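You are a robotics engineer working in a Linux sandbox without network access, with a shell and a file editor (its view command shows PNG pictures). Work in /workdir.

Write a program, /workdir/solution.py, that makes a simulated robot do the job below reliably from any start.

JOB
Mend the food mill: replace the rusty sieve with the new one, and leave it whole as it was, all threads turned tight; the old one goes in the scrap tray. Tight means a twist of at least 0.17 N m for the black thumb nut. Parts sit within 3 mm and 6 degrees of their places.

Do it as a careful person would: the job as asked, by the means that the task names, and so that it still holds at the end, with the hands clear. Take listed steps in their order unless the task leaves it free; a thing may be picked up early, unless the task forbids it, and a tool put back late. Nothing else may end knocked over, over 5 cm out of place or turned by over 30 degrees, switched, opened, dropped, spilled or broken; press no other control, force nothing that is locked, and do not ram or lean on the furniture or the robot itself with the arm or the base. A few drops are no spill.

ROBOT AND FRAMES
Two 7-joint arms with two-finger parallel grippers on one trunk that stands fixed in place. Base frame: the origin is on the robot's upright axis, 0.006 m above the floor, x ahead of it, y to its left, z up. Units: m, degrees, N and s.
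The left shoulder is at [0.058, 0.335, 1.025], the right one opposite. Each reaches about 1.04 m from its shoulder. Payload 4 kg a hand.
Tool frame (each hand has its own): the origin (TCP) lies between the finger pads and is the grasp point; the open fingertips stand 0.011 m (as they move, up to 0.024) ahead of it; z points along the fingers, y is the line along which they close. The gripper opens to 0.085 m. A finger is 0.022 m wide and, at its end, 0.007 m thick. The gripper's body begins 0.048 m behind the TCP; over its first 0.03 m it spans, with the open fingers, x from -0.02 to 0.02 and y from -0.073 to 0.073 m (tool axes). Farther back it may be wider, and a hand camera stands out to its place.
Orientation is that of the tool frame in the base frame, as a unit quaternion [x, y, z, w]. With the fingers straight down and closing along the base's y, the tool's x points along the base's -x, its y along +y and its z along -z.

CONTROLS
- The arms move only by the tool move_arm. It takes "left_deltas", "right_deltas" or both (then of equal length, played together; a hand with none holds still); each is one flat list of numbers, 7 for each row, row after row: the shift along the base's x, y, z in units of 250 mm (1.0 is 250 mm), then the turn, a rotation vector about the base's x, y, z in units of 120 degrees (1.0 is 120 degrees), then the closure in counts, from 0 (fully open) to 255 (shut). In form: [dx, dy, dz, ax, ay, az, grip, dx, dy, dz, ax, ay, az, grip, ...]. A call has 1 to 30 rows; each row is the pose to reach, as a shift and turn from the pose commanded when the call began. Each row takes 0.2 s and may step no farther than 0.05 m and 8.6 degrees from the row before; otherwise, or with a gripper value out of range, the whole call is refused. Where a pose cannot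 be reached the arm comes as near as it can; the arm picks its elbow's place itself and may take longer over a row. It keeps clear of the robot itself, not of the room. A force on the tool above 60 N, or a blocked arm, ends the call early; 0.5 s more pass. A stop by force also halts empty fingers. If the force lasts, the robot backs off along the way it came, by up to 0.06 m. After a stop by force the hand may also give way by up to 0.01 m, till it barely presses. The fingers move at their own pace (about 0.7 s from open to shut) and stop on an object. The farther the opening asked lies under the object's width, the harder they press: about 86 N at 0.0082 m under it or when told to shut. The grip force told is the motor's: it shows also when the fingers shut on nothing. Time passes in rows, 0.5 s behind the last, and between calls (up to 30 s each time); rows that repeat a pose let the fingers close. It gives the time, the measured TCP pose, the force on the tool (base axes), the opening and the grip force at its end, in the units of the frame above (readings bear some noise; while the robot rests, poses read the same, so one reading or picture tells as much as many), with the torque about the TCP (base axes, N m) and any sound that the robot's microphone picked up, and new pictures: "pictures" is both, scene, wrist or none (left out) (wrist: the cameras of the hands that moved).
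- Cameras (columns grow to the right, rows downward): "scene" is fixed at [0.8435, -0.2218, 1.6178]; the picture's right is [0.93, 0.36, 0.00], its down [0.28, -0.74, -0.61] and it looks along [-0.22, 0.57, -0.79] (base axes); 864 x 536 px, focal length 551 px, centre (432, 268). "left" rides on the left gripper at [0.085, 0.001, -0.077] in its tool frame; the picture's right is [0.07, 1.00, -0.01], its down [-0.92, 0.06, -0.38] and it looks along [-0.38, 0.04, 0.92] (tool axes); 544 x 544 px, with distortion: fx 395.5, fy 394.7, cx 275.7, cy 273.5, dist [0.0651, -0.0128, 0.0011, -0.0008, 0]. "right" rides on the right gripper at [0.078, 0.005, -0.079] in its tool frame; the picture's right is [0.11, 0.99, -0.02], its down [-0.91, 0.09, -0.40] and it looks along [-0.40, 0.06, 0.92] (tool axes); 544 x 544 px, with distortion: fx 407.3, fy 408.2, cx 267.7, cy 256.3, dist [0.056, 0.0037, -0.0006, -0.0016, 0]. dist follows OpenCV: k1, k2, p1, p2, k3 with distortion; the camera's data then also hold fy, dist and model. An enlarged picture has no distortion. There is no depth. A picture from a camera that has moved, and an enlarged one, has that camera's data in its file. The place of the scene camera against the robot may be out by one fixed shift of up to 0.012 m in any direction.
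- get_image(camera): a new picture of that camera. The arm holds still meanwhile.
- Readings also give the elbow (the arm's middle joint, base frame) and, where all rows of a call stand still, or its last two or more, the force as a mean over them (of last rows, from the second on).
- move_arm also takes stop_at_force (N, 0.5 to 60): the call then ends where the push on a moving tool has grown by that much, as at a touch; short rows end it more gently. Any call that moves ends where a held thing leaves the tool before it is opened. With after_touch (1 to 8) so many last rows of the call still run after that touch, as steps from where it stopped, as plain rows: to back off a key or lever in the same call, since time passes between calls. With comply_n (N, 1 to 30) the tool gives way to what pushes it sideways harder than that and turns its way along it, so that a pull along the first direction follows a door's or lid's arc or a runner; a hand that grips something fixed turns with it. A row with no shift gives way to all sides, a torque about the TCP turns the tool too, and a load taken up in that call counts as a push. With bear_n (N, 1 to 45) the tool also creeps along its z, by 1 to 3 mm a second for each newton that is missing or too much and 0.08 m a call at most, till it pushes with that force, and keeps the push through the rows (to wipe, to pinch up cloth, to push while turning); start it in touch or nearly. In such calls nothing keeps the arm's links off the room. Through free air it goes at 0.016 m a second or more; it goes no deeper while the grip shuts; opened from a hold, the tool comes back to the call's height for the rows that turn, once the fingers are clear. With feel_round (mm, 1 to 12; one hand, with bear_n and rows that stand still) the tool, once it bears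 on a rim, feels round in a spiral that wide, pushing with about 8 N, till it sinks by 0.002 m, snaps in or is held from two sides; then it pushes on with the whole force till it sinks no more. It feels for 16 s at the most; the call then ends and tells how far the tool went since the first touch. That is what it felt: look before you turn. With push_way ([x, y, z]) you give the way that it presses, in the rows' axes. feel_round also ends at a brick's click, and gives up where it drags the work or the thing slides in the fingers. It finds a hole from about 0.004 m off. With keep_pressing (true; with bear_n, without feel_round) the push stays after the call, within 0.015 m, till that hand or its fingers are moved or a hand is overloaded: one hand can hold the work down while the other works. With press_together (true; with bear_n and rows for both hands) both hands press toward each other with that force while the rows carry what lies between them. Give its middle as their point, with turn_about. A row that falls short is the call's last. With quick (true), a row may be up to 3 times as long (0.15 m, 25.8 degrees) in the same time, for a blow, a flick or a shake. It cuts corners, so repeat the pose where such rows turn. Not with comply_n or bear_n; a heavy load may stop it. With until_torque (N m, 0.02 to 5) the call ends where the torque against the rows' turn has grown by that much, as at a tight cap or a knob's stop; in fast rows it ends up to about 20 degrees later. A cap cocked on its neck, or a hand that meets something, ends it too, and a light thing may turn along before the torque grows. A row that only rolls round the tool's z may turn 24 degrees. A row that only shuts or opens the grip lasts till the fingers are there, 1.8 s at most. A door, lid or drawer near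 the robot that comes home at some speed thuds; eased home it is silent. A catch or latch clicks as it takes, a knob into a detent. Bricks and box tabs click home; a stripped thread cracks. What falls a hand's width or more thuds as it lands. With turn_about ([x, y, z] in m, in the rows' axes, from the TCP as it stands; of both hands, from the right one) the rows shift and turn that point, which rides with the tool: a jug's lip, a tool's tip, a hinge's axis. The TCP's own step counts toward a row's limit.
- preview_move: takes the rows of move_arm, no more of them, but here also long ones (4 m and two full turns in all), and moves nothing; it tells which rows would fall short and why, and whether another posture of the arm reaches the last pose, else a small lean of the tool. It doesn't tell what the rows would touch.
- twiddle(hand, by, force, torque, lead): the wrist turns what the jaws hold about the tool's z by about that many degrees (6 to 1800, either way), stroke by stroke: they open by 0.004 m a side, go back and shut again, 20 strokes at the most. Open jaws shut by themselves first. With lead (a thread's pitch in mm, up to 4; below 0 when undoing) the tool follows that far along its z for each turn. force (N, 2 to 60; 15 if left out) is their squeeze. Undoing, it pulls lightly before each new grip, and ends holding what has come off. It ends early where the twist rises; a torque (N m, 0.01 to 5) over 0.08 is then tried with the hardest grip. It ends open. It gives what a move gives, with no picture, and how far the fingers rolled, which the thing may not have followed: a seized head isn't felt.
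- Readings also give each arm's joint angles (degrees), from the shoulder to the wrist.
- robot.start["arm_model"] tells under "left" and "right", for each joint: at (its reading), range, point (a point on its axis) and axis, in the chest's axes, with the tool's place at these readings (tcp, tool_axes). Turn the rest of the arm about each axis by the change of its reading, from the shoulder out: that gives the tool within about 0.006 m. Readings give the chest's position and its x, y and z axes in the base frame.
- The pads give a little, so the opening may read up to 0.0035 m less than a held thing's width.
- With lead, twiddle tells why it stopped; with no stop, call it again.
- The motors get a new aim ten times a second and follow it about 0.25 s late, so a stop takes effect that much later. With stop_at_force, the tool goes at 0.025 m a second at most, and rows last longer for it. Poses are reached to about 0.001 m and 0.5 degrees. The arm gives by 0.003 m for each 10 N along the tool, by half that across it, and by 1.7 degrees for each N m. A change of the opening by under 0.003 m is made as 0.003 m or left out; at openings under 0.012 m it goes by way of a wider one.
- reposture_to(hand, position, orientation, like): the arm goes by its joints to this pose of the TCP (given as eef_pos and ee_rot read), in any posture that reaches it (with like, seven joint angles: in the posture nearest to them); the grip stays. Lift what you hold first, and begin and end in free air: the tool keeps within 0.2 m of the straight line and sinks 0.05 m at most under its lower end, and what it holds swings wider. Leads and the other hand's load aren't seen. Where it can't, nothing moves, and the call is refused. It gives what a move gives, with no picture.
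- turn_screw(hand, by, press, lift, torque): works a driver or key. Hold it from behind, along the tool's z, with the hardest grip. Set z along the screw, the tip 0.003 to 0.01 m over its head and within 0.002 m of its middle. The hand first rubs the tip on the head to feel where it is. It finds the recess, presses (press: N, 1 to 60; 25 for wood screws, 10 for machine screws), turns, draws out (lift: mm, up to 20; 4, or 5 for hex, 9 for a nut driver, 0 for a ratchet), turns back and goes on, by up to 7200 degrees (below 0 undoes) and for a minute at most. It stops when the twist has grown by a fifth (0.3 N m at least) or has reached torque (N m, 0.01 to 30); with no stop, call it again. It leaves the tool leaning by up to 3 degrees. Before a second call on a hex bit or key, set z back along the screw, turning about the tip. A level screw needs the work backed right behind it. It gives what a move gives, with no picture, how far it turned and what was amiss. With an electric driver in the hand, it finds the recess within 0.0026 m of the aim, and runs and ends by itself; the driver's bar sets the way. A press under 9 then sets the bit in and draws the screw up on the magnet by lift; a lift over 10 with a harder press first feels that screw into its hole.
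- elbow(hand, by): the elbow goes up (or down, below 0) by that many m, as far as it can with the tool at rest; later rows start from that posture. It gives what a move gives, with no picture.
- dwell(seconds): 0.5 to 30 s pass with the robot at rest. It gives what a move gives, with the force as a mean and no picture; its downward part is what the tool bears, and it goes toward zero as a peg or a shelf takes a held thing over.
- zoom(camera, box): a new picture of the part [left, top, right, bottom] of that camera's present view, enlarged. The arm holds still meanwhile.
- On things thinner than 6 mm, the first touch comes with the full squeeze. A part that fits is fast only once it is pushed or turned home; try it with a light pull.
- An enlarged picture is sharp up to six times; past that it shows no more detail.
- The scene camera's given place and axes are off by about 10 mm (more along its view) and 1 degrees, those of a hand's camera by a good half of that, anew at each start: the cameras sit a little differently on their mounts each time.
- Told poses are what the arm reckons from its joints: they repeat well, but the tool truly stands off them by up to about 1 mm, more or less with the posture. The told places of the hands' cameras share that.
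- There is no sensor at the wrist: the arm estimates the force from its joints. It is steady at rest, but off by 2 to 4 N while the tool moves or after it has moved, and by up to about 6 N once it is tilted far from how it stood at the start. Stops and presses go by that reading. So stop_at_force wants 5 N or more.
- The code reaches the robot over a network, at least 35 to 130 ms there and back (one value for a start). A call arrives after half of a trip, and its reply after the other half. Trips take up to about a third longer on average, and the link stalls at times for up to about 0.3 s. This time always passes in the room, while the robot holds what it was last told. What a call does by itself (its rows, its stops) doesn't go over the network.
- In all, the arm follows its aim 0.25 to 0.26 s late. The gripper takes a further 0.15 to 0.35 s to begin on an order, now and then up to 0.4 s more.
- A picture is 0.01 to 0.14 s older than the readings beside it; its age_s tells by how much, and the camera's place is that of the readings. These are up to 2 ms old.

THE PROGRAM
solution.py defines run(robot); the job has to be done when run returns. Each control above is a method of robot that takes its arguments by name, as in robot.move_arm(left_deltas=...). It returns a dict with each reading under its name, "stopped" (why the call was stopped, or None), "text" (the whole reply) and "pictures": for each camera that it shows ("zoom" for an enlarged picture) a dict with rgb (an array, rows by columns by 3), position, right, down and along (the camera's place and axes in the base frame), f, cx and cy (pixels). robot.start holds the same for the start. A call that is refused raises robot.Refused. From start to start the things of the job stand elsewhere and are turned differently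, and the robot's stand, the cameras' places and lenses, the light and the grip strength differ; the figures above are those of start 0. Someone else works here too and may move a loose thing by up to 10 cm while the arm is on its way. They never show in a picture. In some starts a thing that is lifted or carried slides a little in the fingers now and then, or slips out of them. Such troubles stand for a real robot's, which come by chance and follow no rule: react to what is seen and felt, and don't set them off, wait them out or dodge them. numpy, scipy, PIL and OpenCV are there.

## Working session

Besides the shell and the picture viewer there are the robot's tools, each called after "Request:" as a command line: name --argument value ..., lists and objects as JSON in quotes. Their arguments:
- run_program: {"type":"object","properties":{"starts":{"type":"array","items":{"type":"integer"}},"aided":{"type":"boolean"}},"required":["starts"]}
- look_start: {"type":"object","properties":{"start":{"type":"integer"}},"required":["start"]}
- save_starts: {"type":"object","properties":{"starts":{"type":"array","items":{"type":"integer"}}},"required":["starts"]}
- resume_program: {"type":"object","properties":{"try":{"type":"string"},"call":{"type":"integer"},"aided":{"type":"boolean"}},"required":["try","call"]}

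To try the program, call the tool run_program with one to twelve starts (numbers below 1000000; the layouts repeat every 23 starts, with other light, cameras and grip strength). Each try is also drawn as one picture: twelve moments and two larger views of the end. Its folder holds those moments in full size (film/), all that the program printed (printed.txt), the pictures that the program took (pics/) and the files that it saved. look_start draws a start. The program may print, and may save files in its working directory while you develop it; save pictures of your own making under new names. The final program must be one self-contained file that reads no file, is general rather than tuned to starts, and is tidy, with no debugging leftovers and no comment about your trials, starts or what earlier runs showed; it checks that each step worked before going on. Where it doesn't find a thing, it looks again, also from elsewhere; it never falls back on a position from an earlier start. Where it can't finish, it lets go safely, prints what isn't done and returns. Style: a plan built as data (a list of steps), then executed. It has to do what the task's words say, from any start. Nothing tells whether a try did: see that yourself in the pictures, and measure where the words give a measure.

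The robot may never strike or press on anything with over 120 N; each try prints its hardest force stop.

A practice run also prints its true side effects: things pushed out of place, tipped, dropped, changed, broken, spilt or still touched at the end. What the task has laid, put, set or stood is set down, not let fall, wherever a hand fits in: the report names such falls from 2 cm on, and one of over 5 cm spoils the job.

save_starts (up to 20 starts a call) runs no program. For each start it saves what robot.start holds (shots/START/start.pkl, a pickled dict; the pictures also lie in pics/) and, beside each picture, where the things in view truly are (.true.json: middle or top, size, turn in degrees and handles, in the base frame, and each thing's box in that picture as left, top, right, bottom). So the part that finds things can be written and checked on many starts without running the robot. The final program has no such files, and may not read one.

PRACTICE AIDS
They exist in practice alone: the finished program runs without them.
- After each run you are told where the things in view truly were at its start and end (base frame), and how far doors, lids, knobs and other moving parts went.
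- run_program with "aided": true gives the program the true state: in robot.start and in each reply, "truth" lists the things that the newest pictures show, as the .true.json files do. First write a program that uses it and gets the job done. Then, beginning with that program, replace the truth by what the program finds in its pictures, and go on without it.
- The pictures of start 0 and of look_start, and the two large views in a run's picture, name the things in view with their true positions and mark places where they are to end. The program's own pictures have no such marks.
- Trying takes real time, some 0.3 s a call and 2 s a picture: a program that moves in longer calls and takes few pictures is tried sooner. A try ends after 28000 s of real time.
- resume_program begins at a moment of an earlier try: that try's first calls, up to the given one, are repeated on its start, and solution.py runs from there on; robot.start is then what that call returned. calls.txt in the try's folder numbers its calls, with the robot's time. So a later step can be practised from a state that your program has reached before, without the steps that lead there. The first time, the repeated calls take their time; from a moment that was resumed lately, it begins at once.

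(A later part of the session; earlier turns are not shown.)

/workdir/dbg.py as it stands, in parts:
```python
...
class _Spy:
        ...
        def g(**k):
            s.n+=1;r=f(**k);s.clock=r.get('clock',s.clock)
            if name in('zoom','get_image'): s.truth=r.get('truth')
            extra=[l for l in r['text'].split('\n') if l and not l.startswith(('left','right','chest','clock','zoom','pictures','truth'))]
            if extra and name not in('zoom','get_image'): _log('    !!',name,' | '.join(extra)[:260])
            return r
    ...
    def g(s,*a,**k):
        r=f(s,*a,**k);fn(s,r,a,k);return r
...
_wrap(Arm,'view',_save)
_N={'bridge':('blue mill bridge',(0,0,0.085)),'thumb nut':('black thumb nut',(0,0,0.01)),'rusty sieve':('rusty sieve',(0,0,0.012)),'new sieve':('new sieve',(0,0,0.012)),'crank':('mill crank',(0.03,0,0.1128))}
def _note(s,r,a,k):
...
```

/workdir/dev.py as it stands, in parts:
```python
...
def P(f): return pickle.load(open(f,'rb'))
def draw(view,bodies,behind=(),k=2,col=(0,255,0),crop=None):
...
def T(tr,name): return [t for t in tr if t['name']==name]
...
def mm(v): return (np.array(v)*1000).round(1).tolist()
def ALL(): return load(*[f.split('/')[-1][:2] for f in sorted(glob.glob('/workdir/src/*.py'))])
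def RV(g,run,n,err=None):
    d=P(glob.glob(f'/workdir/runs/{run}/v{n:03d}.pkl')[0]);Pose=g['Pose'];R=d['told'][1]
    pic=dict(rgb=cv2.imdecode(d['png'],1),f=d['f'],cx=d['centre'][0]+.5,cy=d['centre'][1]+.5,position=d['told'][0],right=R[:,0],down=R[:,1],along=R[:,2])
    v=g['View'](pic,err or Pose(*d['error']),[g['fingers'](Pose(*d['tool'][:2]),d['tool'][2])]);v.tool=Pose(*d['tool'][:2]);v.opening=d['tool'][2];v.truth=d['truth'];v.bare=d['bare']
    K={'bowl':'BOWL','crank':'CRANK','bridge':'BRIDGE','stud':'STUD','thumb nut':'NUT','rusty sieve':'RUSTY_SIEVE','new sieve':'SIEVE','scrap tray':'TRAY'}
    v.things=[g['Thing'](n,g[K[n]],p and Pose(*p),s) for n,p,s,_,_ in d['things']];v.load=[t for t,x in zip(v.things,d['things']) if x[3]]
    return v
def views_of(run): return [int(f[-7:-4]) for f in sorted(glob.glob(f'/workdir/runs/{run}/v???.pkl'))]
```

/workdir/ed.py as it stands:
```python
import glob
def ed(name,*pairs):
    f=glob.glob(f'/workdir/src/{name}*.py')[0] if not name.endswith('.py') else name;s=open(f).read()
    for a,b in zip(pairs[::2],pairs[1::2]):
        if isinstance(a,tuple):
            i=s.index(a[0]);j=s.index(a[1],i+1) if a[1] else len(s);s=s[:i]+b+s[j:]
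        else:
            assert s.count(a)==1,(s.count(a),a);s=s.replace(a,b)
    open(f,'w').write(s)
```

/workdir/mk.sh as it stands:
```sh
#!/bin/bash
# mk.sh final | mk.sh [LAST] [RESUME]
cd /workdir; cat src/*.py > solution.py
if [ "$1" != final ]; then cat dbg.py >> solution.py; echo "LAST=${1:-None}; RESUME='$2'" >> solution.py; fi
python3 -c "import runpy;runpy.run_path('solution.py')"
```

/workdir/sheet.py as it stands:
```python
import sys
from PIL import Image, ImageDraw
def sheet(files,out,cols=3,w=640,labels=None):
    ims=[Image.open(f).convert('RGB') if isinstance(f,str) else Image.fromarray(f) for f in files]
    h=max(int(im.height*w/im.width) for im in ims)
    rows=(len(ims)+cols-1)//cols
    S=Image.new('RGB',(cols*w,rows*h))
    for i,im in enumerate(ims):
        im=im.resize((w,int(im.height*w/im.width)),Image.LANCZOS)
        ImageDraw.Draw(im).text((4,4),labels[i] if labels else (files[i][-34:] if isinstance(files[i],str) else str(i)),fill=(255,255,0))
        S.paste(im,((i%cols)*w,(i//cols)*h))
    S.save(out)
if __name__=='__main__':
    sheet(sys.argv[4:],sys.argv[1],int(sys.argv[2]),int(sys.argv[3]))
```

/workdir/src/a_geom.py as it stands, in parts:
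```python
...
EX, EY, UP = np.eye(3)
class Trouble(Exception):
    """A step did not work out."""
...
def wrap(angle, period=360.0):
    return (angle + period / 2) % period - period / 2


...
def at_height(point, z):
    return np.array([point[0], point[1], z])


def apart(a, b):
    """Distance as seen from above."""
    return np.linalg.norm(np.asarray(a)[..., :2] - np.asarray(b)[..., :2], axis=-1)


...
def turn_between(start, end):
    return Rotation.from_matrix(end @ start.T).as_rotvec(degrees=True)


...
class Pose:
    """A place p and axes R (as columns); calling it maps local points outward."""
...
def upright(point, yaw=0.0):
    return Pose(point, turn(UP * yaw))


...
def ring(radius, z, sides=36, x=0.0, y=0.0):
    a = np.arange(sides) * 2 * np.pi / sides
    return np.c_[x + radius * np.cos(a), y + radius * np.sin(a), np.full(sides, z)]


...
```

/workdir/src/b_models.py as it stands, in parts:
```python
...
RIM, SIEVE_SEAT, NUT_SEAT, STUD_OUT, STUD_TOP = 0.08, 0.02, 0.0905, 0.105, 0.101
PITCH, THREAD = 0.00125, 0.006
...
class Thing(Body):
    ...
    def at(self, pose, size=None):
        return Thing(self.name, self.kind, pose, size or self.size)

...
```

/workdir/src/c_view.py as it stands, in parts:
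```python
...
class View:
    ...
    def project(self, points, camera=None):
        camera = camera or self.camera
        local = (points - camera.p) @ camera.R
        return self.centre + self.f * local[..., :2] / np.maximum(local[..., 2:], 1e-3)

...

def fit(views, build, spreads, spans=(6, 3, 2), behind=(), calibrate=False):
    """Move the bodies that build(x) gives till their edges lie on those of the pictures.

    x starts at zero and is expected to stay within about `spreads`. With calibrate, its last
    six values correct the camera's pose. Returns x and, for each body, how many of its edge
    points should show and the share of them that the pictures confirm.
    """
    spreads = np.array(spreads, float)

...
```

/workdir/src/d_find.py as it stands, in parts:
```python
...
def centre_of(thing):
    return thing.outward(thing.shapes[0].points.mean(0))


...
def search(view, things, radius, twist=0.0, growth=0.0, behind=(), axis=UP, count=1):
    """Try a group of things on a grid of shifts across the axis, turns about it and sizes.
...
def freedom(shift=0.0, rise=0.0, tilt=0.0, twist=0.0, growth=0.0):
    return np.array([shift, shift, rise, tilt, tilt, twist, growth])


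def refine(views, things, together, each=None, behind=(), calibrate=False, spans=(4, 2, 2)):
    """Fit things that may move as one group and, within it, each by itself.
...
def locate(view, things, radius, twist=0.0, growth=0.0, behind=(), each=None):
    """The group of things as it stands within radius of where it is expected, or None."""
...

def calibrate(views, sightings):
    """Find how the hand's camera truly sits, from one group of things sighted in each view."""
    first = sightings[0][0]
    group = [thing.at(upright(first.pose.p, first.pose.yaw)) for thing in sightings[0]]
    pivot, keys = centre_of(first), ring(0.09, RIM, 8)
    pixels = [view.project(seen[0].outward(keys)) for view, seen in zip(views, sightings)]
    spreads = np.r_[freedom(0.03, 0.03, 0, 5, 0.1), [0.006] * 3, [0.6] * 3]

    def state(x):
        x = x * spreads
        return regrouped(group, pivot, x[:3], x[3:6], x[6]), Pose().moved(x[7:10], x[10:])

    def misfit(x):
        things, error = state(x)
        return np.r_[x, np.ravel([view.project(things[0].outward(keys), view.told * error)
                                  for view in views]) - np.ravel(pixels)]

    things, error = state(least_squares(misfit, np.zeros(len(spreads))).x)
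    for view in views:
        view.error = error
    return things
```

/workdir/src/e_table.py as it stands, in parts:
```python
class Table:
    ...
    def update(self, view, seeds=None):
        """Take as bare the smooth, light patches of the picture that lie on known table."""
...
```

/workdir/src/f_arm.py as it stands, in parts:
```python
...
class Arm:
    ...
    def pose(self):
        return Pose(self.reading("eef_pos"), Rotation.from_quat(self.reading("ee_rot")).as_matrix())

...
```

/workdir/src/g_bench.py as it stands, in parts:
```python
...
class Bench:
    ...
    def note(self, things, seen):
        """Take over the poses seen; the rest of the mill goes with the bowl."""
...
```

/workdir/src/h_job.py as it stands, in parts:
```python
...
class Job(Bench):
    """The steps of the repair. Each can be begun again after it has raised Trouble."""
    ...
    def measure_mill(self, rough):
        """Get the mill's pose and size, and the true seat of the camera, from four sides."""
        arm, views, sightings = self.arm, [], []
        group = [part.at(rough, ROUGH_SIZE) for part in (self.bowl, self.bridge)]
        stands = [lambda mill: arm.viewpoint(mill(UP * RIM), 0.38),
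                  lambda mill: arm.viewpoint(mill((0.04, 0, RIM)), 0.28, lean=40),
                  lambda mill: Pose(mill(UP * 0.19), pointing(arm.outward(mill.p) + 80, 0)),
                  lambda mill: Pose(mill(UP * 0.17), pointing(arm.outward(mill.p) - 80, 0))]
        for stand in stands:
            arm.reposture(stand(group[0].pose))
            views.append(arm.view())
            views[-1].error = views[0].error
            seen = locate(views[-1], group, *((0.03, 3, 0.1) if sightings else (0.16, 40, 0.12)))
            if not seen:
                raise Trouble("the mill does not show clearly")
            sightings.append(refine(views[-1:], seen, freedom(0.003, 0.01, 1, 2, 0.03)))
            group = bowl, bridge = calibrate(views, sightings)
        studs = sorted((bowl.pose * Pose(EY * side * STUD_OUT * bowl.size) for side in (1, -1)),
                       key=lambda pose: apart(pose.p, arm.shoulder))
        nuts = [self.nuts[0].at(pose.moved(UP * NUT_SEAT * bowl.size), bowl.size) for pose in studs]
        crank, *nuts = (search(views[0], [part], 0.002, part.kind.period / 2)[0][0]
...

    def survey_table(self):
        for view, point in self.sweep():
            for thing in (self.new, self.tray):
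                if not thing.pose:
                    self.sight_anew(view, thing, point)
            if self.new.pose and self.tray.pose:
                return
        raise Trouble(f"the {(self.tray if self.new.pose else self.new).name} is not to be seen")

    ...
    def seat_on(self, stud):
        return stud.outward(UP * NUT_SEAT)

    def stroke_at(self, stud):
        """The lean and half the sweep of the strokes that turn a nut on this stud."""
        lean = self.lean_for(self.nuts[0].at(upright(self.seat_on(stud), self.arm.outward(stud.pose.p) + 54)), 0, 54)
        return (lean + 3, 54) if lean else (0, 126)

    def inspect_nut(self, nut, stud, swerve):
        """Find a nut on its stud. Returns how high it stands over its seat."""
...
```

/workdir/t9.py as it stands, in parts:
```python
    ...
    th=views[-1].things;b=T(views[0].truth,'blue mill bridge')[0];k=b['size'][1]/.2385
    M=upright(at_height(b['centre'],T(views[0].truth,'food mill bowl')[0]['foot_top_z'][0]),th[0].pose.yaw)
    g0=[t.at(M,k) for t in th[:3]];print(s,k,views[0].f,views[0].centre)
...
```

View /workdir/v/a.jpg

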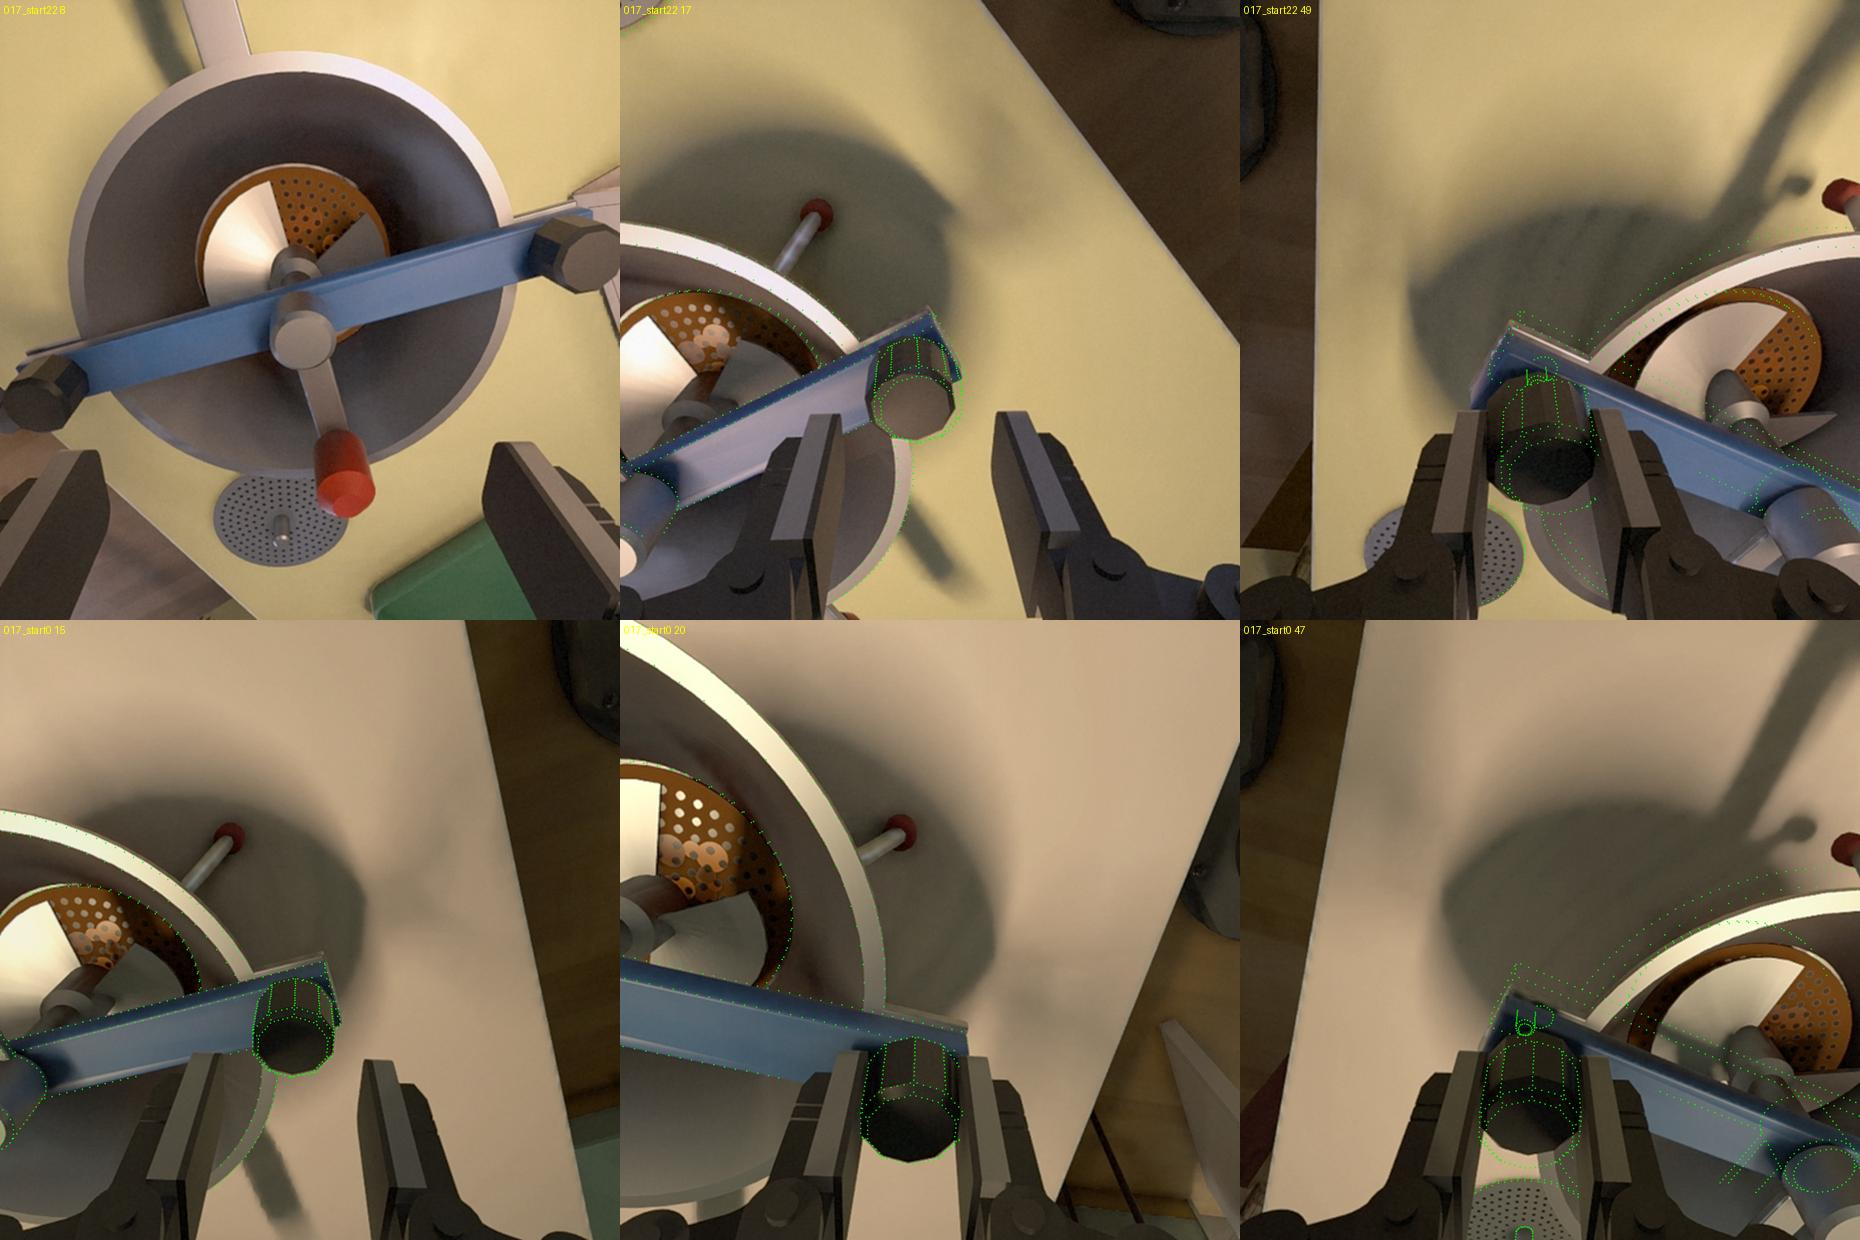

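```bash
cd /workdir && ls runs/016_start0 runs/017_start16; for s in 16 17; do cut -c1-200 runs/017_start$s/log.txt | head -14; done; for s in 0 22 16; do echo == $s;  grep -E "STEP|seen thumb|nut height|TROUBLE" runs/016_start$s/log.txt | cut -c1-170; grep -c "screw 1[01] " runs/016_start$s/log.txt; done
```

```text
runs/016_start0:
cal.pkl
calls.txt
film
film.png
log.txt
pics
printed.txt
solution.py
state1.pkl
state2.pkl
state3.pkl
v004.pkl
v006.pkl
v008.pkl
v010.pkl
v012.pkl
v014.pkl
v016.pkl
v018.pkl
v020.pkl
v022.pkl
v025.pkl
v030.pkl
v069.pkl
v071.pkl
v077.pkl
v082.pkl
v113.pkl

runs/017_start16:
calls.txt
film
film.png
log.txt
pics
printed.txt
solution.py
v003.pkl
v005.pkl
v007.pkl
v009.pkl
0 0 STEP 0 find the mill real 0
2 9     repo (0.2 -0.3 -0.3) p(657.1 518.7 1080.5) e(0.0 0.0 0.0) r0.0 F[1, -2, 0] Tz0.12 w85.1 g0 j[-16, 28, 2, 67, 0, 63, -1]
3 9   view
4 15     repo (-0.5 -0.3 -0.5) p(589.0 473.5 958.1) e(0.0 0.0 0.0) r0.0 F[0, 1, 0] Tz-0.18 w85.1 g0 j[-12, 18, 3, 118, 2, 3, -4]
5 15   view
6 21     repo (0.3 0.5 -0.4) p(658.2 551.5 920.5) e(0.0 0.0 0.0) r0.0 F[1, 0, 1] Tz0.02 w85.1 g0 j[-20, 51, 2, 49, -1, 79, -79]
7 21   view
8 31     repo (0.3 -0.0 0.0) p(654.6 552.2 901.6) e(0.0 0.0 0.0) r0.0 F[1, 0, -2] Tz-0.10 w85.1 g0 j[-21, 52, -2, 52, 1, 76, 79]
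9 31   view
9 31 TROUBLE the pictures of the mill do not agree
9 31 Traceback (most recent call last):
  File "solution.py", line 1426, in run
    try: _run(_S)
         ~~~~^^^^
0 0 STEP 0 find the mill real 0
2 4     move 7 p(374.3 200.0 1027.1) e(-0.4 0.0 -0.1) r0.0 F[1, 0, 0] Tz0.22 w85.3 g0 j[29, 6, 8, 104, -1, 70, 159]
3 12     repo (-0.5 0.0 -0.8) p(681.5 -408.6 1074.3) e(0.0 0.0 0.0) r0.0 F[-3, 2, 1] Tz-0.17 w85.3 g0 j[-8, 28, -1, 68, 1, 62, -2]
4 12   view
5 18     repo (0.2 0.2 -0.1) p(578.4 -452.3 960.3) e(0.0 0.0 0.0) r0.0 F[-1, -2, 2] Tz0.06 w85.3 g0 j[-10, 16, 3, 121, 4, 3, -5]
6 18   view
7 24     repo (-0.2 -0.4 0.5) p(664.3 -446.9 904.5) e(0.0 0.0 0.0) r0.0 F[-3, 0, 2] Tz-0.09 w85.3 g0 j[-12, 48, -2, 58, 1, 73, 79]
8 24   view
9 34     repo (-0.3 -0.1 -0.2) p(666.3 -439.3 885.8) e(0.0 0.0 0.0) r0.0 F[-1, 2, 2] Tz0.00 w85.3 g0 j[-10, 49, 1, 60, -1, 71, -79]
10 34   view
10 34 TROUBLE the pictures of the mill do not agree
10 34 Traceback (most recent call last):
  File "solution.py", line 1426, in run
    try: _run(_S)
== 0
0 0 STEP 0 find the mill real 0
10 31   seen thumb nut (535.0 502.4 797.6) yaw -37.7 tilt 0.4 size 0.926 share 0.62 err(-0.1 0.5 -0.1) true yaw -56.0 tilt 0
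10 31   seen thumb nut (695.9 611.9 797.8) yaw -35.8 tilt 0.4 size 0.926 share 0.59 err(-1.2 -0.0 -0.9) true yaw 162.0 tilt 0
10 31 STEP 1 find the new sieve and the scrap tray real 39
22 60 STEP 2 take off the near thumb nut real 72
25 67   nut height -1.07 (534.3 502.6 797.0) off stud (0.4 0.1 -1.1) [([0.535, 0.502, 0.807], -56.0), ([0.697, 0.612, 0.808], 162.0)]
69 175   seen thumb nut (534.8 502.8 825.8) yaw -72.1 tilt 0.2 size 0.926 share 0.64 err(-0.2 0.8 -1.0) true yaw -91.0 tilt 0
71 181   seen thumb nut (354.3 686.9 732.1) yaw -167.8 tilt 0.4 size 0.926 share 0.73 err(-0.6 -0.1 -0.7) true yaw 174.0 tilt 0
75 186 STEP 3 take off the far thumb nut real 280
77 191   nut height -0.07 (697.2 608.3 797.6) off stud (-0.1 -0.0 -0.1) [([0.355, 0.687, 0.723], 174.0), ([0.698, 0.608, 0.808], 161.0)]
113 291   seen thumb nut (695.9 608.9 826.5) yaw 148.4 tilt 0.3 size 0.926 share 0.70 err(-1.1 0.9 0.8) true yaw -14.0 tilt 0
116 296 TROUBLE the thumb nut has not come off
    _log('STEP',i,title,'real %.0f'%(time.time()-t0));return f(j,*a)
32
== 22
0 0 STEP 0 find the mill real 0
10 31   seen thumb nut (464.3 531.5 801.5) yaw -37.9 tilt 0.3 size 1.004 share 0.62 err(-0.6 -0.5 -0.5) true yaw -56.0 tilt 0
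10 31   seen thumb nut (637.8 651.4 802.9) yaw -42.7 tilt 0.3 size 1.004 share 0.66 err(-0.2 2.4 -1.1) true yaw 46.0 tilt 0
10 31 STEP 1 find the new sieve and the scrap tray real 38
24 66 STEP 2 take off the near thumb nut real 78
27 71   nut height -0.20 (464.0 533.0 801.7) off stud (-0.3 -0.1 -0.2) [([0.465, 0.532, 0.812], -56.0), ([0.638, 0.649, 0.814], 46.0)]
63 162   seen thumb nut (462.5 533.4 830.4) yaw 152.1 tilt 0.1 size 1.004 share 0.61 err(-0.5 -0.6 1.5) true yaw 133.0 tilt 0
66 169 TROUBLE the thumb nut has not come off
    _log('STEP',i,title,'real %.0f'%(time.time()-t0));return f(j,*a)
14
== 16
0 0 STEP 0 find the mill real 0
9 28   seen thumb nut (563.5 511.1 817.5) yaw -84.7 tilt 0.5 size 0.976 share 0.64 err(-0.4 0.2 0.2) true yaw -67.0 tilt 0
9 28   seen thumb nut (752.2 591.2 819.2) yaw -55.9 tilt 0.5 size 0.976 share 0.65 err(0.2 -0.7 -0.1) true yaw -74.0 tilt 0
9 28 STEP 1 find the new sieve and the scrap tray real 37
21 57 STEP 2 take off the near thumb nut real 70
24 63   nut height -1.29 (563.9 510.9 817.1) off stud (0.1 0.0 -1.3) [([0.564, 0.511, 0.827], -67.0), ([0.752, 0.592, 0.829], -74.0)]
68 171   seen thumb nut (562.5 510.1 847.4) yaw -106.8 tilt 0.3 size 0.976 share 0.70 err(-0.5 -0.9 1.2) true yaw -88.0 tilt 0
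70 177   seen thumb nut (427.6 700.6 747.9) yaw 153.0 tilt 0.2 size 0.976 share 0.74 err(0.6 0.6 0.7) true yaw 171.0 tilt 1
74 182 STEP 3 take off the far thumb nut real 287
76 186   nut height 0.21 (753.0 587.9 817.8) off stud (-0.2 -0.6 0.2) [([0.427, 0.7, 0.739], 171.0), ([0.754, 0.588, 0.829], -75.0)]
152 351   seen thumb nut (752.7 589.6 846.9) yaw 77.2 tilt 0.3 size 0.976 share 0.54 err(-0.4 -0.4 1.6) true yaw 61.0 tilt 0
155 356 TROUBLE the thumb nut has not come off
    _log('STEP',i,title,'real %.0f'%(time.time()-t0));return f(j,*a)
18
```

```bash
cd /workdir && cat > t8.py <<'EOF'
from dev import *
G=ALL();globals().update(G)
class FakeArm:
    def __init__(s,views,sg): s.v=iter(views);s.shoulder=np.array([.06,.33*sg,1])
    def reposture(s,p): pass
    def viewpoint(s,*a,**k): pass
    def outward(s,p): return 0
    def view(s): return next(s.v)
rf=G['refine'];last=[None]
def refine2(*a,**k):
    r=rf(*a,**k)
    if k.get('calibrate'): last[0]=r
    return r
G['refine']=refine2
ims=[];lab=[]
for run in sys.argv[1:]:
    ns=views_of(run);views=[RV(G,run,n,Pose()) for n in ns[:4]]
    class R: start=P('shots/0/start.pkl')
    b=T(views[0].truth,'blue mill bridge')[0];j=Job(R);j.arm=FakeArm(views,np.sign(b['centre'][1]))
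    try: j.measure_mill(upright(at_height(b['centre'],.72),b['yaw']))
    except Trouble as e: print(e)
    e=views[0].error;g=last[0]
    print(run,mm(e.p),turn_between(np.eye(3),e.R).round(2),'table',mm(g[0].pose.p[2]-T(views[0].truth,'food mill bowl')[0]['foot_top_z'][0]),mm(g[1].outward(UP*.085)-b['centre']),round(g[0].size*.2385/b['size'][1],4),[round(float(t.share),2) for t in g],[round(t.pose.yaw,1) for t in g[:3]],T(views[0].truth,'mill crank')[0]['yaw'])
    for v in views:
        h=rf([v],g[:3],freedom(.003,.003,0,2),behind=g[3:]);print('    ',mm(h[0].pose.p-g[0].pose.p),round(h[0].pose.yaw-g[0].pose.yaw,2),[round(float(t.share),2) for t in h])
        ims.append(draw(v,g));lab.append(run)
sheet(ims,'v/a.jpg',4,480,lab)
EOF
python3 t8.py 017_start16 017_start17 017_start22 017_start0
```

```text
the pictures of the mill do not agree
017_start16 [4.0, -2.5, 5.0] [ 0.65 -1.44  1.82] table 0.1 [-0.4, -0.8, -1.4] 0.9807 [0.61, 0.61, 0.29, 0.39, 0.23] [np.float64(-69.0), np.float64(-69.1), np.float64(-67.7)] -67.0
     [-1.4, 2.5, -7.2] -1.11 [0.46, 0.49, 0.69]
     [1.1, 1.4, -2.2] 0.56 [0.32, 0.68, 0.49]
     [-0.0, -0.0, -0.0] -0.08 [0.94, 0.87, 0.12]
     [0.0, 0.0, 0.0] -0.01 [0.96, 0.85, 0.13]
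the pictures of the mill do not agree
017_start17 [-9.8, -9.7, 7.6] [ 0.56 -0.67  1.36] table -13.1 [2.7, -0.8, -11.0] 1.0214 [0.31, 0.45, 0.3, 0.06, 0.09] [np.float64(-126.8), np.float64(-126.9), np.float64(-127.2)] -126.0
     [0.3, 0.6, -3.7] -0.48 [0.26, 0.15, 0.27]
     [1.6, 1.5, 0.2] -0.63 [0.2, 0.09, 0.2]
     [-0.4, -0.1, -0.6] -0.11 [0.14, 0.88, 0.03]
     [-0.0, 0.0, -0.0] 0.06 [0.91, 0.93, 0.81]
017_start22 [-1.1, 0.2, 5.2] [-0.09  0.58 -0.5 ] table -0.6 [-0.2, 0.5, 0.4] 1.0081 [0.94, 0.85, 0.8, 0.26, 0.66] [np.float64(-55.6), np.float64(-55.8), np.float64(-55.8)] -56.0
     [-0.2, 0.2, -1.1] 0.02 [0.95, 0.84, 0.77]
     [0.3, -0.2, -0.5] 0.02 [0.97, 0.84, 0.79]
     [-0.1, 0.0, 0.1] -0.02 [0.93, 0.84, 0.77]
     [0.0, 0.0, 0.1] -0.01 [0.93, 0.89, 0.88]
017_start0 [-1.5, 0.8, 8.8] [-0.39 -0.2   0.34] table 0.0 [-0.4, 0.5, -0.5] 0.9982 [0.93, 0.86, 0.8, 0.68, 0.63] [np.float64(-56.1), np.float64(-56.0), np.float64(-55.9)] -56.0
     [0.1, 0.0, 0.5] -0.03 [0.95, 0.84, 0.78]
     [-0.0, 0.0, -0.0] 0.04 [0.94, 0.83, 0.79]
     [0.0, -0.1, -0.2] 0.04 [0.9, 0.87, 0.8]
     [0.0, -0.0, 0.1] -0.04 [0.94, 0.88, 0.82]
```

View /workdir/v/a.jpg

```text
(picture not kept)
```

```bash
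cd /workdir && python3 - <<'EOF'
from ed import ed
ed('d_',('def calibrate(views, sightings):','    spreads = np.r_[freedom(0.03'),'''def calibrate(views, pixels, group, keys):
    """Find how the hand's camera truly sits, and where the group of things then stands.

    `pixels` tells for each view where it shows the points `keys` of the group's first thing.
    """
    pivot = centre_of(group[0])
''')
ed('h_',('        arm, views, sightings = self.arm, [], []','        group = [part.at(rough'),'''        arm, views, pixels, keys = self.arm, [], [], ring(0.09, RIM, 8)
''',
('            seen = locate(views[-1], group, *((0.03','    def survey_table'),'''            group = locate(views[-1], group, *((0.03, 3, 0.1) if pixels else (0.16, 40, 0.12)))
            if not group:
                raise Trouble("the mill does not show clearly")
            bowl, _ = refine(views[-1:], group, freedom(0.003, 0.01, 1, 2, 0.03))
            pixels.append(views[-1].project(bowl.outward(keys)))
            group = bowl, _ = calibrate(views, pixels, group, keys)
        group += search(views[0], [self.crank.at(bowl.pose, bowl.size)], 0.002, 180)[0]
        own = [freedom(), freedom(0.0005, 0.0002, 0, 0.3), freedom(0.001, 0.0002, 0.3, 2)]
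        for spans in ((6, 3, 2), (2, 2)):
            self.assemble(group[0])
            group = refine(views, group, freedom(0.005, 0.005, 0, 2, 0.02), own, self.nuts, True, spans)
        if min(part.share for part in group) < 0.55:
            raise Trouble("the pictures of the mill do not agree")
        arm.camera_error = views[0].error
        self.assemble(group[0])
        self.note([self.bowl, self.bridge, self.crank], group)
        self.crank_turn = wrap(self.crank.pose.yaw - self.bowl.pose.yaw)

    def assemble(self, bowl):
        """Take every part of the mill to be in its place on this bowl."""
        for part in self.mill:
            part.pose, part.size = bowl.pose, bowl.size
        ends = sorted((bowl.outward(EY * side * STUD_OUT) for side in (1, -1)),
                      key=lambda end: apart(end, self.arm.shoulder))
        for stud, nut, end in zip(self.studs, self.nuts, ends):
            stud.pose = Pose(end, bowl.pose.R)
            nut.pose = upright(self.seat_on(stud))
        self.old.pose, self.new.size = upright(bowl.outward(UP * SIEVE_SEAT)), bowl.size

''')
EOF
sed -i 's/behind=g\[3:\]/behind=j.nuts/; s/round(t.pose.yaw,1) for/round(float(t.pose.yaw),1) for/' t8.py
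python3 t8.py 017_start16 017_start17 017_start22 017_start0 016_start0 016_start16 016_start22 015_start8 015_start17
python3 - <<'EOF'
from dev import *
for r in ('017_start16','017_start17'):
    print([T(P(f'runs/{r}/v{n:03d}.pkl')['truth'],'blue mill bridge')[0]['centre'] for n in views_of(r)])
EOF
```

```text
[[0.658, 0.552, 0.812], [0.658, 0.552, 0.812], [0.658, 0.552, 0.812], [0.658, 0.552, 0.812]]
[[0.669, -0.442, 0.801], [0.669, -0.442, 0.801], [0.669, -0.442, 0.801], [0.669, -0.442, 0.801]]Traceback (most recent call last):
  File "/workdir/t8.py", line 23, in <module>
    print(run,mm(e.p),turn_between(np.eye(3),e.R).round(2),'table',mm(g[0].pose.p[2]-T(views[0].truth,'food mill bowl')[0]['foot_top_z'][0]),mm(g[1].outward(UP*.085)-b['centre']),round(g[0].size*.2385/b['size'][1],4),[round(float(t.share),2) for t in g],[round(float(t.pose.yaw),1) for t in g[:3]],T(views[0].truth,'mill crank')[0]['yaw'])
                                                                      ~^^^
TypeError: 'NoneType' object is not subscriptable
```

```bash
cd /workdir && sed -i "s/if k.get('calibrate'): last/if len(a)>5 or k.get('calibrate'): last/" t8.py && python3 t8.py 017_start16 017_start17 017_start22 017_start0 016_start0 016_start16 016_start22 015_start8 015_start17
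```

```text
017_start16 [0.3, -2.7, 0.7] [ 0.35 -0.4  -0.33] table 0.4 [0.1, -0.6, 0.0] 0.9967 [0.97, 0.85, 0.83] [-66.8, -66.8, -66.8] -67.0
     [-0.0, 0.0, 0.2] -0.02 [0.97, 0.87, 0.77]
     [0.1, 0.0, -0.1] -0.04 [0.98, 0.72, 0.83]
     [0.0, -0.0, -0.2] 0.02 [0.96, 0.88, 0.82]
     [0.0, -0.0, 0.1] 0.01 [0.97, 0.91, 0.89]
017_start17 [-9.2, -5.2, 3.3] [0.15 0.18 0.44] table -0.8 [-0.4, 0.6, -0.6] 0.9988 [0.94, 0.8, 0.81] [-125.9, -125.9, -125.8] -126.0
     [0.1, 0.0, 0.2] 0.0 [0.97, 0.63, 0.79]
     [-0.0, 0.1, -0.1] 0.02 [0.93, 0.83, 0.81]
     [0.0, -0.0, 0.1] -0.09 [0.91, 0.9, 0.82]
     [-0.0, 0.0, -0.0] 0.06 [0.94, 0.9, 0.83]
017_start22 [-1.1, 0.2, 5.2] [-0.09  0.58 -0.4 ] table -0.6 [-0.0, 0.6, 0.4] 1.0081 [0.94, 0.87, 0.8] [-56.0, -55.9, -55.9] -56.0
     [-0.2, 0.3, -1.1] 0.02 [0.95, 0.84, 0.77]
     [0.3, -0.2, -0.5] 0.04 [0.97, 0.85, 0.79]
     [-0.1, 0.0, 0.1] -0.02 [0.93, 0.86, 0.76]
     [0.0, 0.0, 0.1] 0.01 [0.94, 0.91, 0.88]
017_start0 [-1.5, 0.9, 8.8] [-0.38 -0.21  0.39] table 0.1 [-0.4, 0.5, -0.4] 0.9978 [0.94, 0.87, 0.8] [-56.0, -56.0, -55.9] -56.0
     [0.0, 0.0, 0.6] -0.03 [0.95, 0.84, 0.78]
     [-0.0, 0.0, 0.0] 0.03 [0.94, 0.82, 0.79]
     [0.0, -0.1, -0.2] 0.03 [0.9, 0.87, 0.8]
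     [0.0, -0.0, 0.1] -0.03 [0.94, 0.88, 0.82]
016_start0 [-1.3, 1.1, 8.4] [-0.34 -0.22  0.24] table 0.2 [-0.9, 0.2, -0.2] 0.9992 [0.96, 0.83, 0.81] [-55.8, -55.8, -55.8] -56.0
     [-0.0, -0.0, 0.2] -0.04 [0.95, 0.86, 0.79]
     [0.0, -0.1, -0.2] 0.03 [0.96, 0.84, 0.77]
     [0.0, 0.0, -0.0] 0.04 [0.98, 0.91, 0.81]
     [0.0, 0.0, 0.1] -0.03 [0.95, 0.71, 0.88]
016_start16 [0.4, -2.6, 0.1] [ 0.32 -0.44 -0.21] table 0.5 [-0.5, -0.8, 0.3] 0.9984 [0.97, 0.87, 0.83] [-67.0, -67.0, -67.0] -67.0
     [-0.1, -0.0, -0.0] 0.01 [0.97, 0.91, 0.78]
     [0.0, -0.1, -0.3] -0.03 [0.96, 0.91, 0.87]
     [0.1, 0.0, -0.2] 0.04 [0.97, 0.82, 0.83]
     [0.1, 0.0, 0.4] -0.01 [0.95, 0.87, 0.87]
016_start22 [-2.1, 0.4, 5.0] [ 0.03  0.81 -0.9 ] table -1.9 [0.0, 0.4, -0.6] 1.0105 [0.94, 0.81, 0.8] [-55.4, -55.4, -55.3] -56.0
     [-0.1, 0.0, -0.7] 0.02 [0.95, 0.84, 0.79]
     [-0.0, 0.0, 0.1] 0.01 [0.9, 0.88, 0.8]
     [0.1, -0.0, -0.1] -0.09 [0.97, 0.86, 0.78]
     [0.0, 0.0, 0.2] 0.08 [0.94, 0.72, 0.84]Traceback (most recent call last):
  File "/workdir/t8.py", line 19, in <module>
    b=T(views[0].truth,'blue mill bridge')[0];j=Job(R);j.arm=FakeArm(views,np.sign(b['centre'][1]))
        ~~~~~^^^
IndexError: list index out of range
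```

```bash
cd /workdir && python3 - <<'EOF'
from ed import ed
ed('h_','''        self.inspect_nut(nut, stud, 18 - self.stroke_at(stud)[1])
        lean, half = self.stroke_at(stud)
        free = max(self.seat_on(stud)[2] + THREAD * nut.size + 0.0006, nut.pose.p[2] + 0.001)
''','''        height = self.inspect_nut(nut, stud, 18 - self.stroke_at(stud)[1])
        lean, half = self.stroke_at(stud)
        free = nut.pose.p[2] + (THREAD + 0.0006) * nut.size - np.clip(height - 0.0015, 0, 0.005)
''')
EOF
./mk.sh
```

```text
(no output)
```

Request:
run_program --starts '[22,0,16,17]' --aided true

```text
start 22: the program ran to its end; ended at 378 s after 157 calls; force stops 0; side effects: fm crank is still touched; picture: runs/018_start22/film.png
truly, at the start (base frame, m): food mill bowl middle [0.519, 0.638, 0.763], turned -56.0 degrees; new sieve middle [0.608, 0.393, 0.725], turned -70.0 degrees; mill paddle middle [0.551, 0.59, 0.777], turned -56.0 degrees; blue mill bridge middle [0.551, 0.591, 0.797], turned -56.0 degrees; black thumb nut middle [0.465, 0.532, 0.812], turned -56.0 degrees; black thumb nut middle [0.638, 0.649, 0.814], turned 46.0 degrees; mill crank middle [0.568, 0.566, 0.825], turned -56.0 degrees; rusty sieve middle [0.551, 0.591, 0.745], turned -56.0 degrees; scrap top [0.807, 0.363, 0.717], turned -29.0 degrees; tablecloth clip middle [0.645, -0.016, 0.735], turned 51.0 degrees
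truly, at the end (base frame, m): food mill bowl middle [0.52, 0.637, 0.763], turned -56.0 degrees; new sieve middle [0.552, 0.59, 0.745], turned -48.0 degrees; mill paddle middle [0.553, 0.59, 0.795], turned -53.0 degrees; blue mill bridge middle [0.553, 0.59, 0.817], turned -53.0 degrees; black thumb nut middle [0.321, 0.622, 0.723], turned 30.0 degrees; black thumb nut middle [0.601, 0.771, 0.723], turned 121.0 degrees; mill crank middle [0.571, 0.566, 0.843], turned -53.0 degrees; rusty sieve middle [0.824, 0.369, 0.729], turned -80.0 degrees; scrap top [0.807, 0.363, 0.717], turned -29.0 degrees; leaflet middle [0.896, 0.619, 0.836], turned -40.0 degrees; scrap tray middle [0.807, 0.363, 0.724], turned -29.0 degrees
y", line 1431, in run
    try: _run(_S)
         ~~~~^^^^
  File "solution.py", line 1348, in run
    step(job, *details)
    ~~~~^^^^^^^^^^^^^^^
  File "solution.py", line 1427, in g
    _log('STEP',i,title,'real %.0f'%(time.time()-t0));return f(j,*a)
                                                             ~^^^^^^
  File "solution.py", line 1321, in put_back_works
    raise Trouble("the bridge does not go down over the studs")
<run_path>.Trouble: the bridge does not go down over the studs

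start 0: the program ran to its end; ended at 140 s after 54 calls; force stops 0; side effects: fm nut0 was turned back after it was tightened; picture: runs/018_start0/film.png
truly, at the start (base frame, m): food mill bowl middle [0.586, 0.601, 0.761], turned -56.0 degrees; new sieve middle [0.718, 0.376, 0.725], turned 21.0 degrees; mill paddle middle [0.616, 0.557, 0.774], turned -56.0 degrees; blue mill bridge middle [0.616, 0.557, 0.793], turned -56.0 degrees; black thumb nut middle [0.535, 0.502, 0.807], turned -56.0 degrees; black thumb nut middle [0.697, 0.612, 0.808], turned 162.0 degrees; mill crank middle [0.632, 0.534, 0.819], turned -56.0 degrees; rusty sieve middle [0.616, 0.557, 0.744], turned -56.0 degrees; scrap top [0.864, 0.178, 0.718], turned -36.0 degrees; tablecloth clip middle [0.636, -0.12, 0.736], turned 39.0 degrees
truly, at the end (base frame, m): food mill bowl middle [0.587, 0.599, 0.761], turned -57.0 degrees; new sieve middle [0.718, 0.376, 0.725], turned 21.0 degrees; mill paddle middle [0.616, 0.554, 0.774], turned -57.0 degrees; blue mill bridge middle [0.616, 0.554, 0.793], turned -57.0 degrees; black thumb nut middle [0.533, 0.502, 0.812], turned 130.0 degrees; black thumb nut middle [0.698, 0.607, 0.808], turned 161.0 degrees; mill crank middle [0.631, 0.531, 0.819], turned -57.0 degrees; rusty sieve middle [0.616, 0.554, 0.744], turned -57.0 degrees; scrap top [0.864, 0.178, 0.718], turned -36.0 degrees; tablecloth clip middle [0.636, -0.12, 0.736], turned 39.0 degrees
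.py", line 1348, in run
    step(job, *details)
    ~~~~^^^^^^^^^^^^^^^
  File "solution.py", line 1427, in g
    _log('STEP',i,title,'real %.0f'%(time.time()-t0));return f(j,*a)
                                                             ~^^^^^^
  File "solution.py", line 1183, in take_off_nut
    self.unscrew(nut, stud)
    ~~~~~~~~~~~~^^^^^^^^^^^
  File "solution.py", line 1209, in unscrew
    raise Trouble("the thumb nut has not come off")
<run_path>.Trouble: the thumb nut has not come off

start 16: the program ran to its end; ended at 155 s after 59 calls; force stops 0; side effects: fm nut0 was turned back after it was tightened; picture: runs/018_start16/film.png
truly, at the start (base frame, m): food mill bowl middle [0.636, 0.603, 0.778], turned -67.0 degrees; new sieve middle [0.764, 0.371, 0.741], turned 19.0 degrees; mill paddle middle [0.658, 0.552, 0.792], turned -67.0 degrees; blue mill bridge middle [0.658, 0.552, 0.812], turned -67.0 degrees; black thumb nut middle [0.564, 0.511, 0.827], turned -67.0 degrees; black thumb nut middle [0.752, 0.592, 0.829], turned -74.0 degrees; mill crank middle [0.67, 0.525, 0.839], turned -67.0 degrees; rusty sieve middle [0.658, 0.552, 0.76], turned -67.0 degrees; scrap top [0.948, 0.149, 0.733], turned -41.0 degrees; tablecloth clip middle [0.71, -0.142, 0.751], turned 38.0 degrees
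truly, at the end (base frame, m): food mill bowl middle [0.637, 0.6, 0.778], turned -69.0 degrees; new sieve middle [0.764, 0.371, 0.741], turned 19.0 degrees; mill paddle middle [0.658, 0.547, 0.792], turned -69.0 degrees; blue mill bridge middle [0.657, 0.547, 0.812], turned -69.0 degrees; black thumb nut middle [0.561, 0.51, 0.832], turned 127.0 degrees; black thumb nut middle [0.753, 0.584, 0.829], turned -76.0 degrees; mill crank middle [0.668, 0.52, 0.839], turned -69.0 degrees; rusty sieve middle [0.658, 0.547, 0.76], turned -69.0 degrees; scrap top [0.948, 0.149, 0.733], turned -41.0 degrees; tablecloth clip middle [0.71, -0.142, 0.751], turned 38.0 degrees
.py", line 1348, in run
    step(job, *details)
    ~~~~^^^^^^^^^^^^^^^
  File "solution.py", line 1427, in g
    _log('STEP',i,title,'real %.0f'%(time.time()-t0));return f(j,*a)
                                                             ~^^^^^^
  File "solution.py", line 1183, in take_off_nut
    self.unscrew(nut, stud)
    ~~~~~~~~~~~~^^^^^^^^^^^
  File "solution.py", line 1209, in unscrew
    raise Trouble("the thumb nut has not come off")
<run_path>.Trouble: the thumb nut has not come off

start 17: the program ran to its end; ended at 158 s after 58 calls; force stops 0; side effects: the hand isn't clear of fm nut0; fm nut0 was turned back after it was tightened; picture: runs/018_start17/film.png
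truly, at the start (base frame, m): food mill bowl middle [0.702, -0.395, 0.766], turned -126.0 degrees; new sieve middle [0.359, -0.778, 0.729], turned -70.0 degrees; mill paddle middle [0.669, -0.442, 0.781], turned -126.0 degrees; blue mill bridge middle [0.669, -0.442, 0.801], turned -126.0 degrees; black thumb nut middle [0.584, -0.38, 0.817], turned -126.0 degrees; black thumb nut middle [0.753, -0.503, 0.817], turned -31.0 degrees; mill crank middle [0.651, -0.466, 0.829], turned -126.0 degrees; rusty sieve middle [0.669, -0.442, 0.749], turned -126.0 degrees; scrap top [0.459, -0.569, 0.721], turned -125.0 degrees; scrap tray middle [0.459, -0.569, 0.728], turned -125.0 degrees
truly, at the end (base frame, m): food mill bowl middle [0.7, -0.396, 0.766], turned -126.0 degrees; new sieve middle [0.359, -0.778, 0.729], turned -70.0 degrees; mill paddle middle [0.667, -0.443, 0.781], turned -126.0 degrees; blue mill bridge middle [0.667, -0.442, 0.801], turned -126.0 degrees; black thumb nut middle [0.582, -0.38, 0.823], turned 66.0 degrees; black thumb nut middle [0.75, -0.503, 0.817], turned -31.0 degrees; mill crank middle [0.649, -0.467, 0.829], turned -126.0 degrees; rusty sieve middle [0.667, -0.443, 0.749], turned -126.0 degrees; scrap top [0.459, -0.569, 0.721], turned -125.0 degrees; scrap tray middle [0.459, -0.569, 0.728], turned -125.0 degrees
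.py", line 1348, in run
    step(job, *details)
    ~~~~^^^^^^^^^^^^^^^
  File "solution.py", line 1427, in g
    _log('STEP',i,title,'real %.0f'%(time.time()-t0));return f(j,*a)
                                                             ~^^^^^^
  File "solution.py", line 1183, in take_off_nut
    self.unscrew(nut, stud)
    ~~~~~~~~~~~~^^^^^^^^^^^
  File "solution.py", line 1209, in unscrew
    raise Trouble("the thumb nut has not come off")
<run_path>.Trouble: the thumb nut has not come off
```

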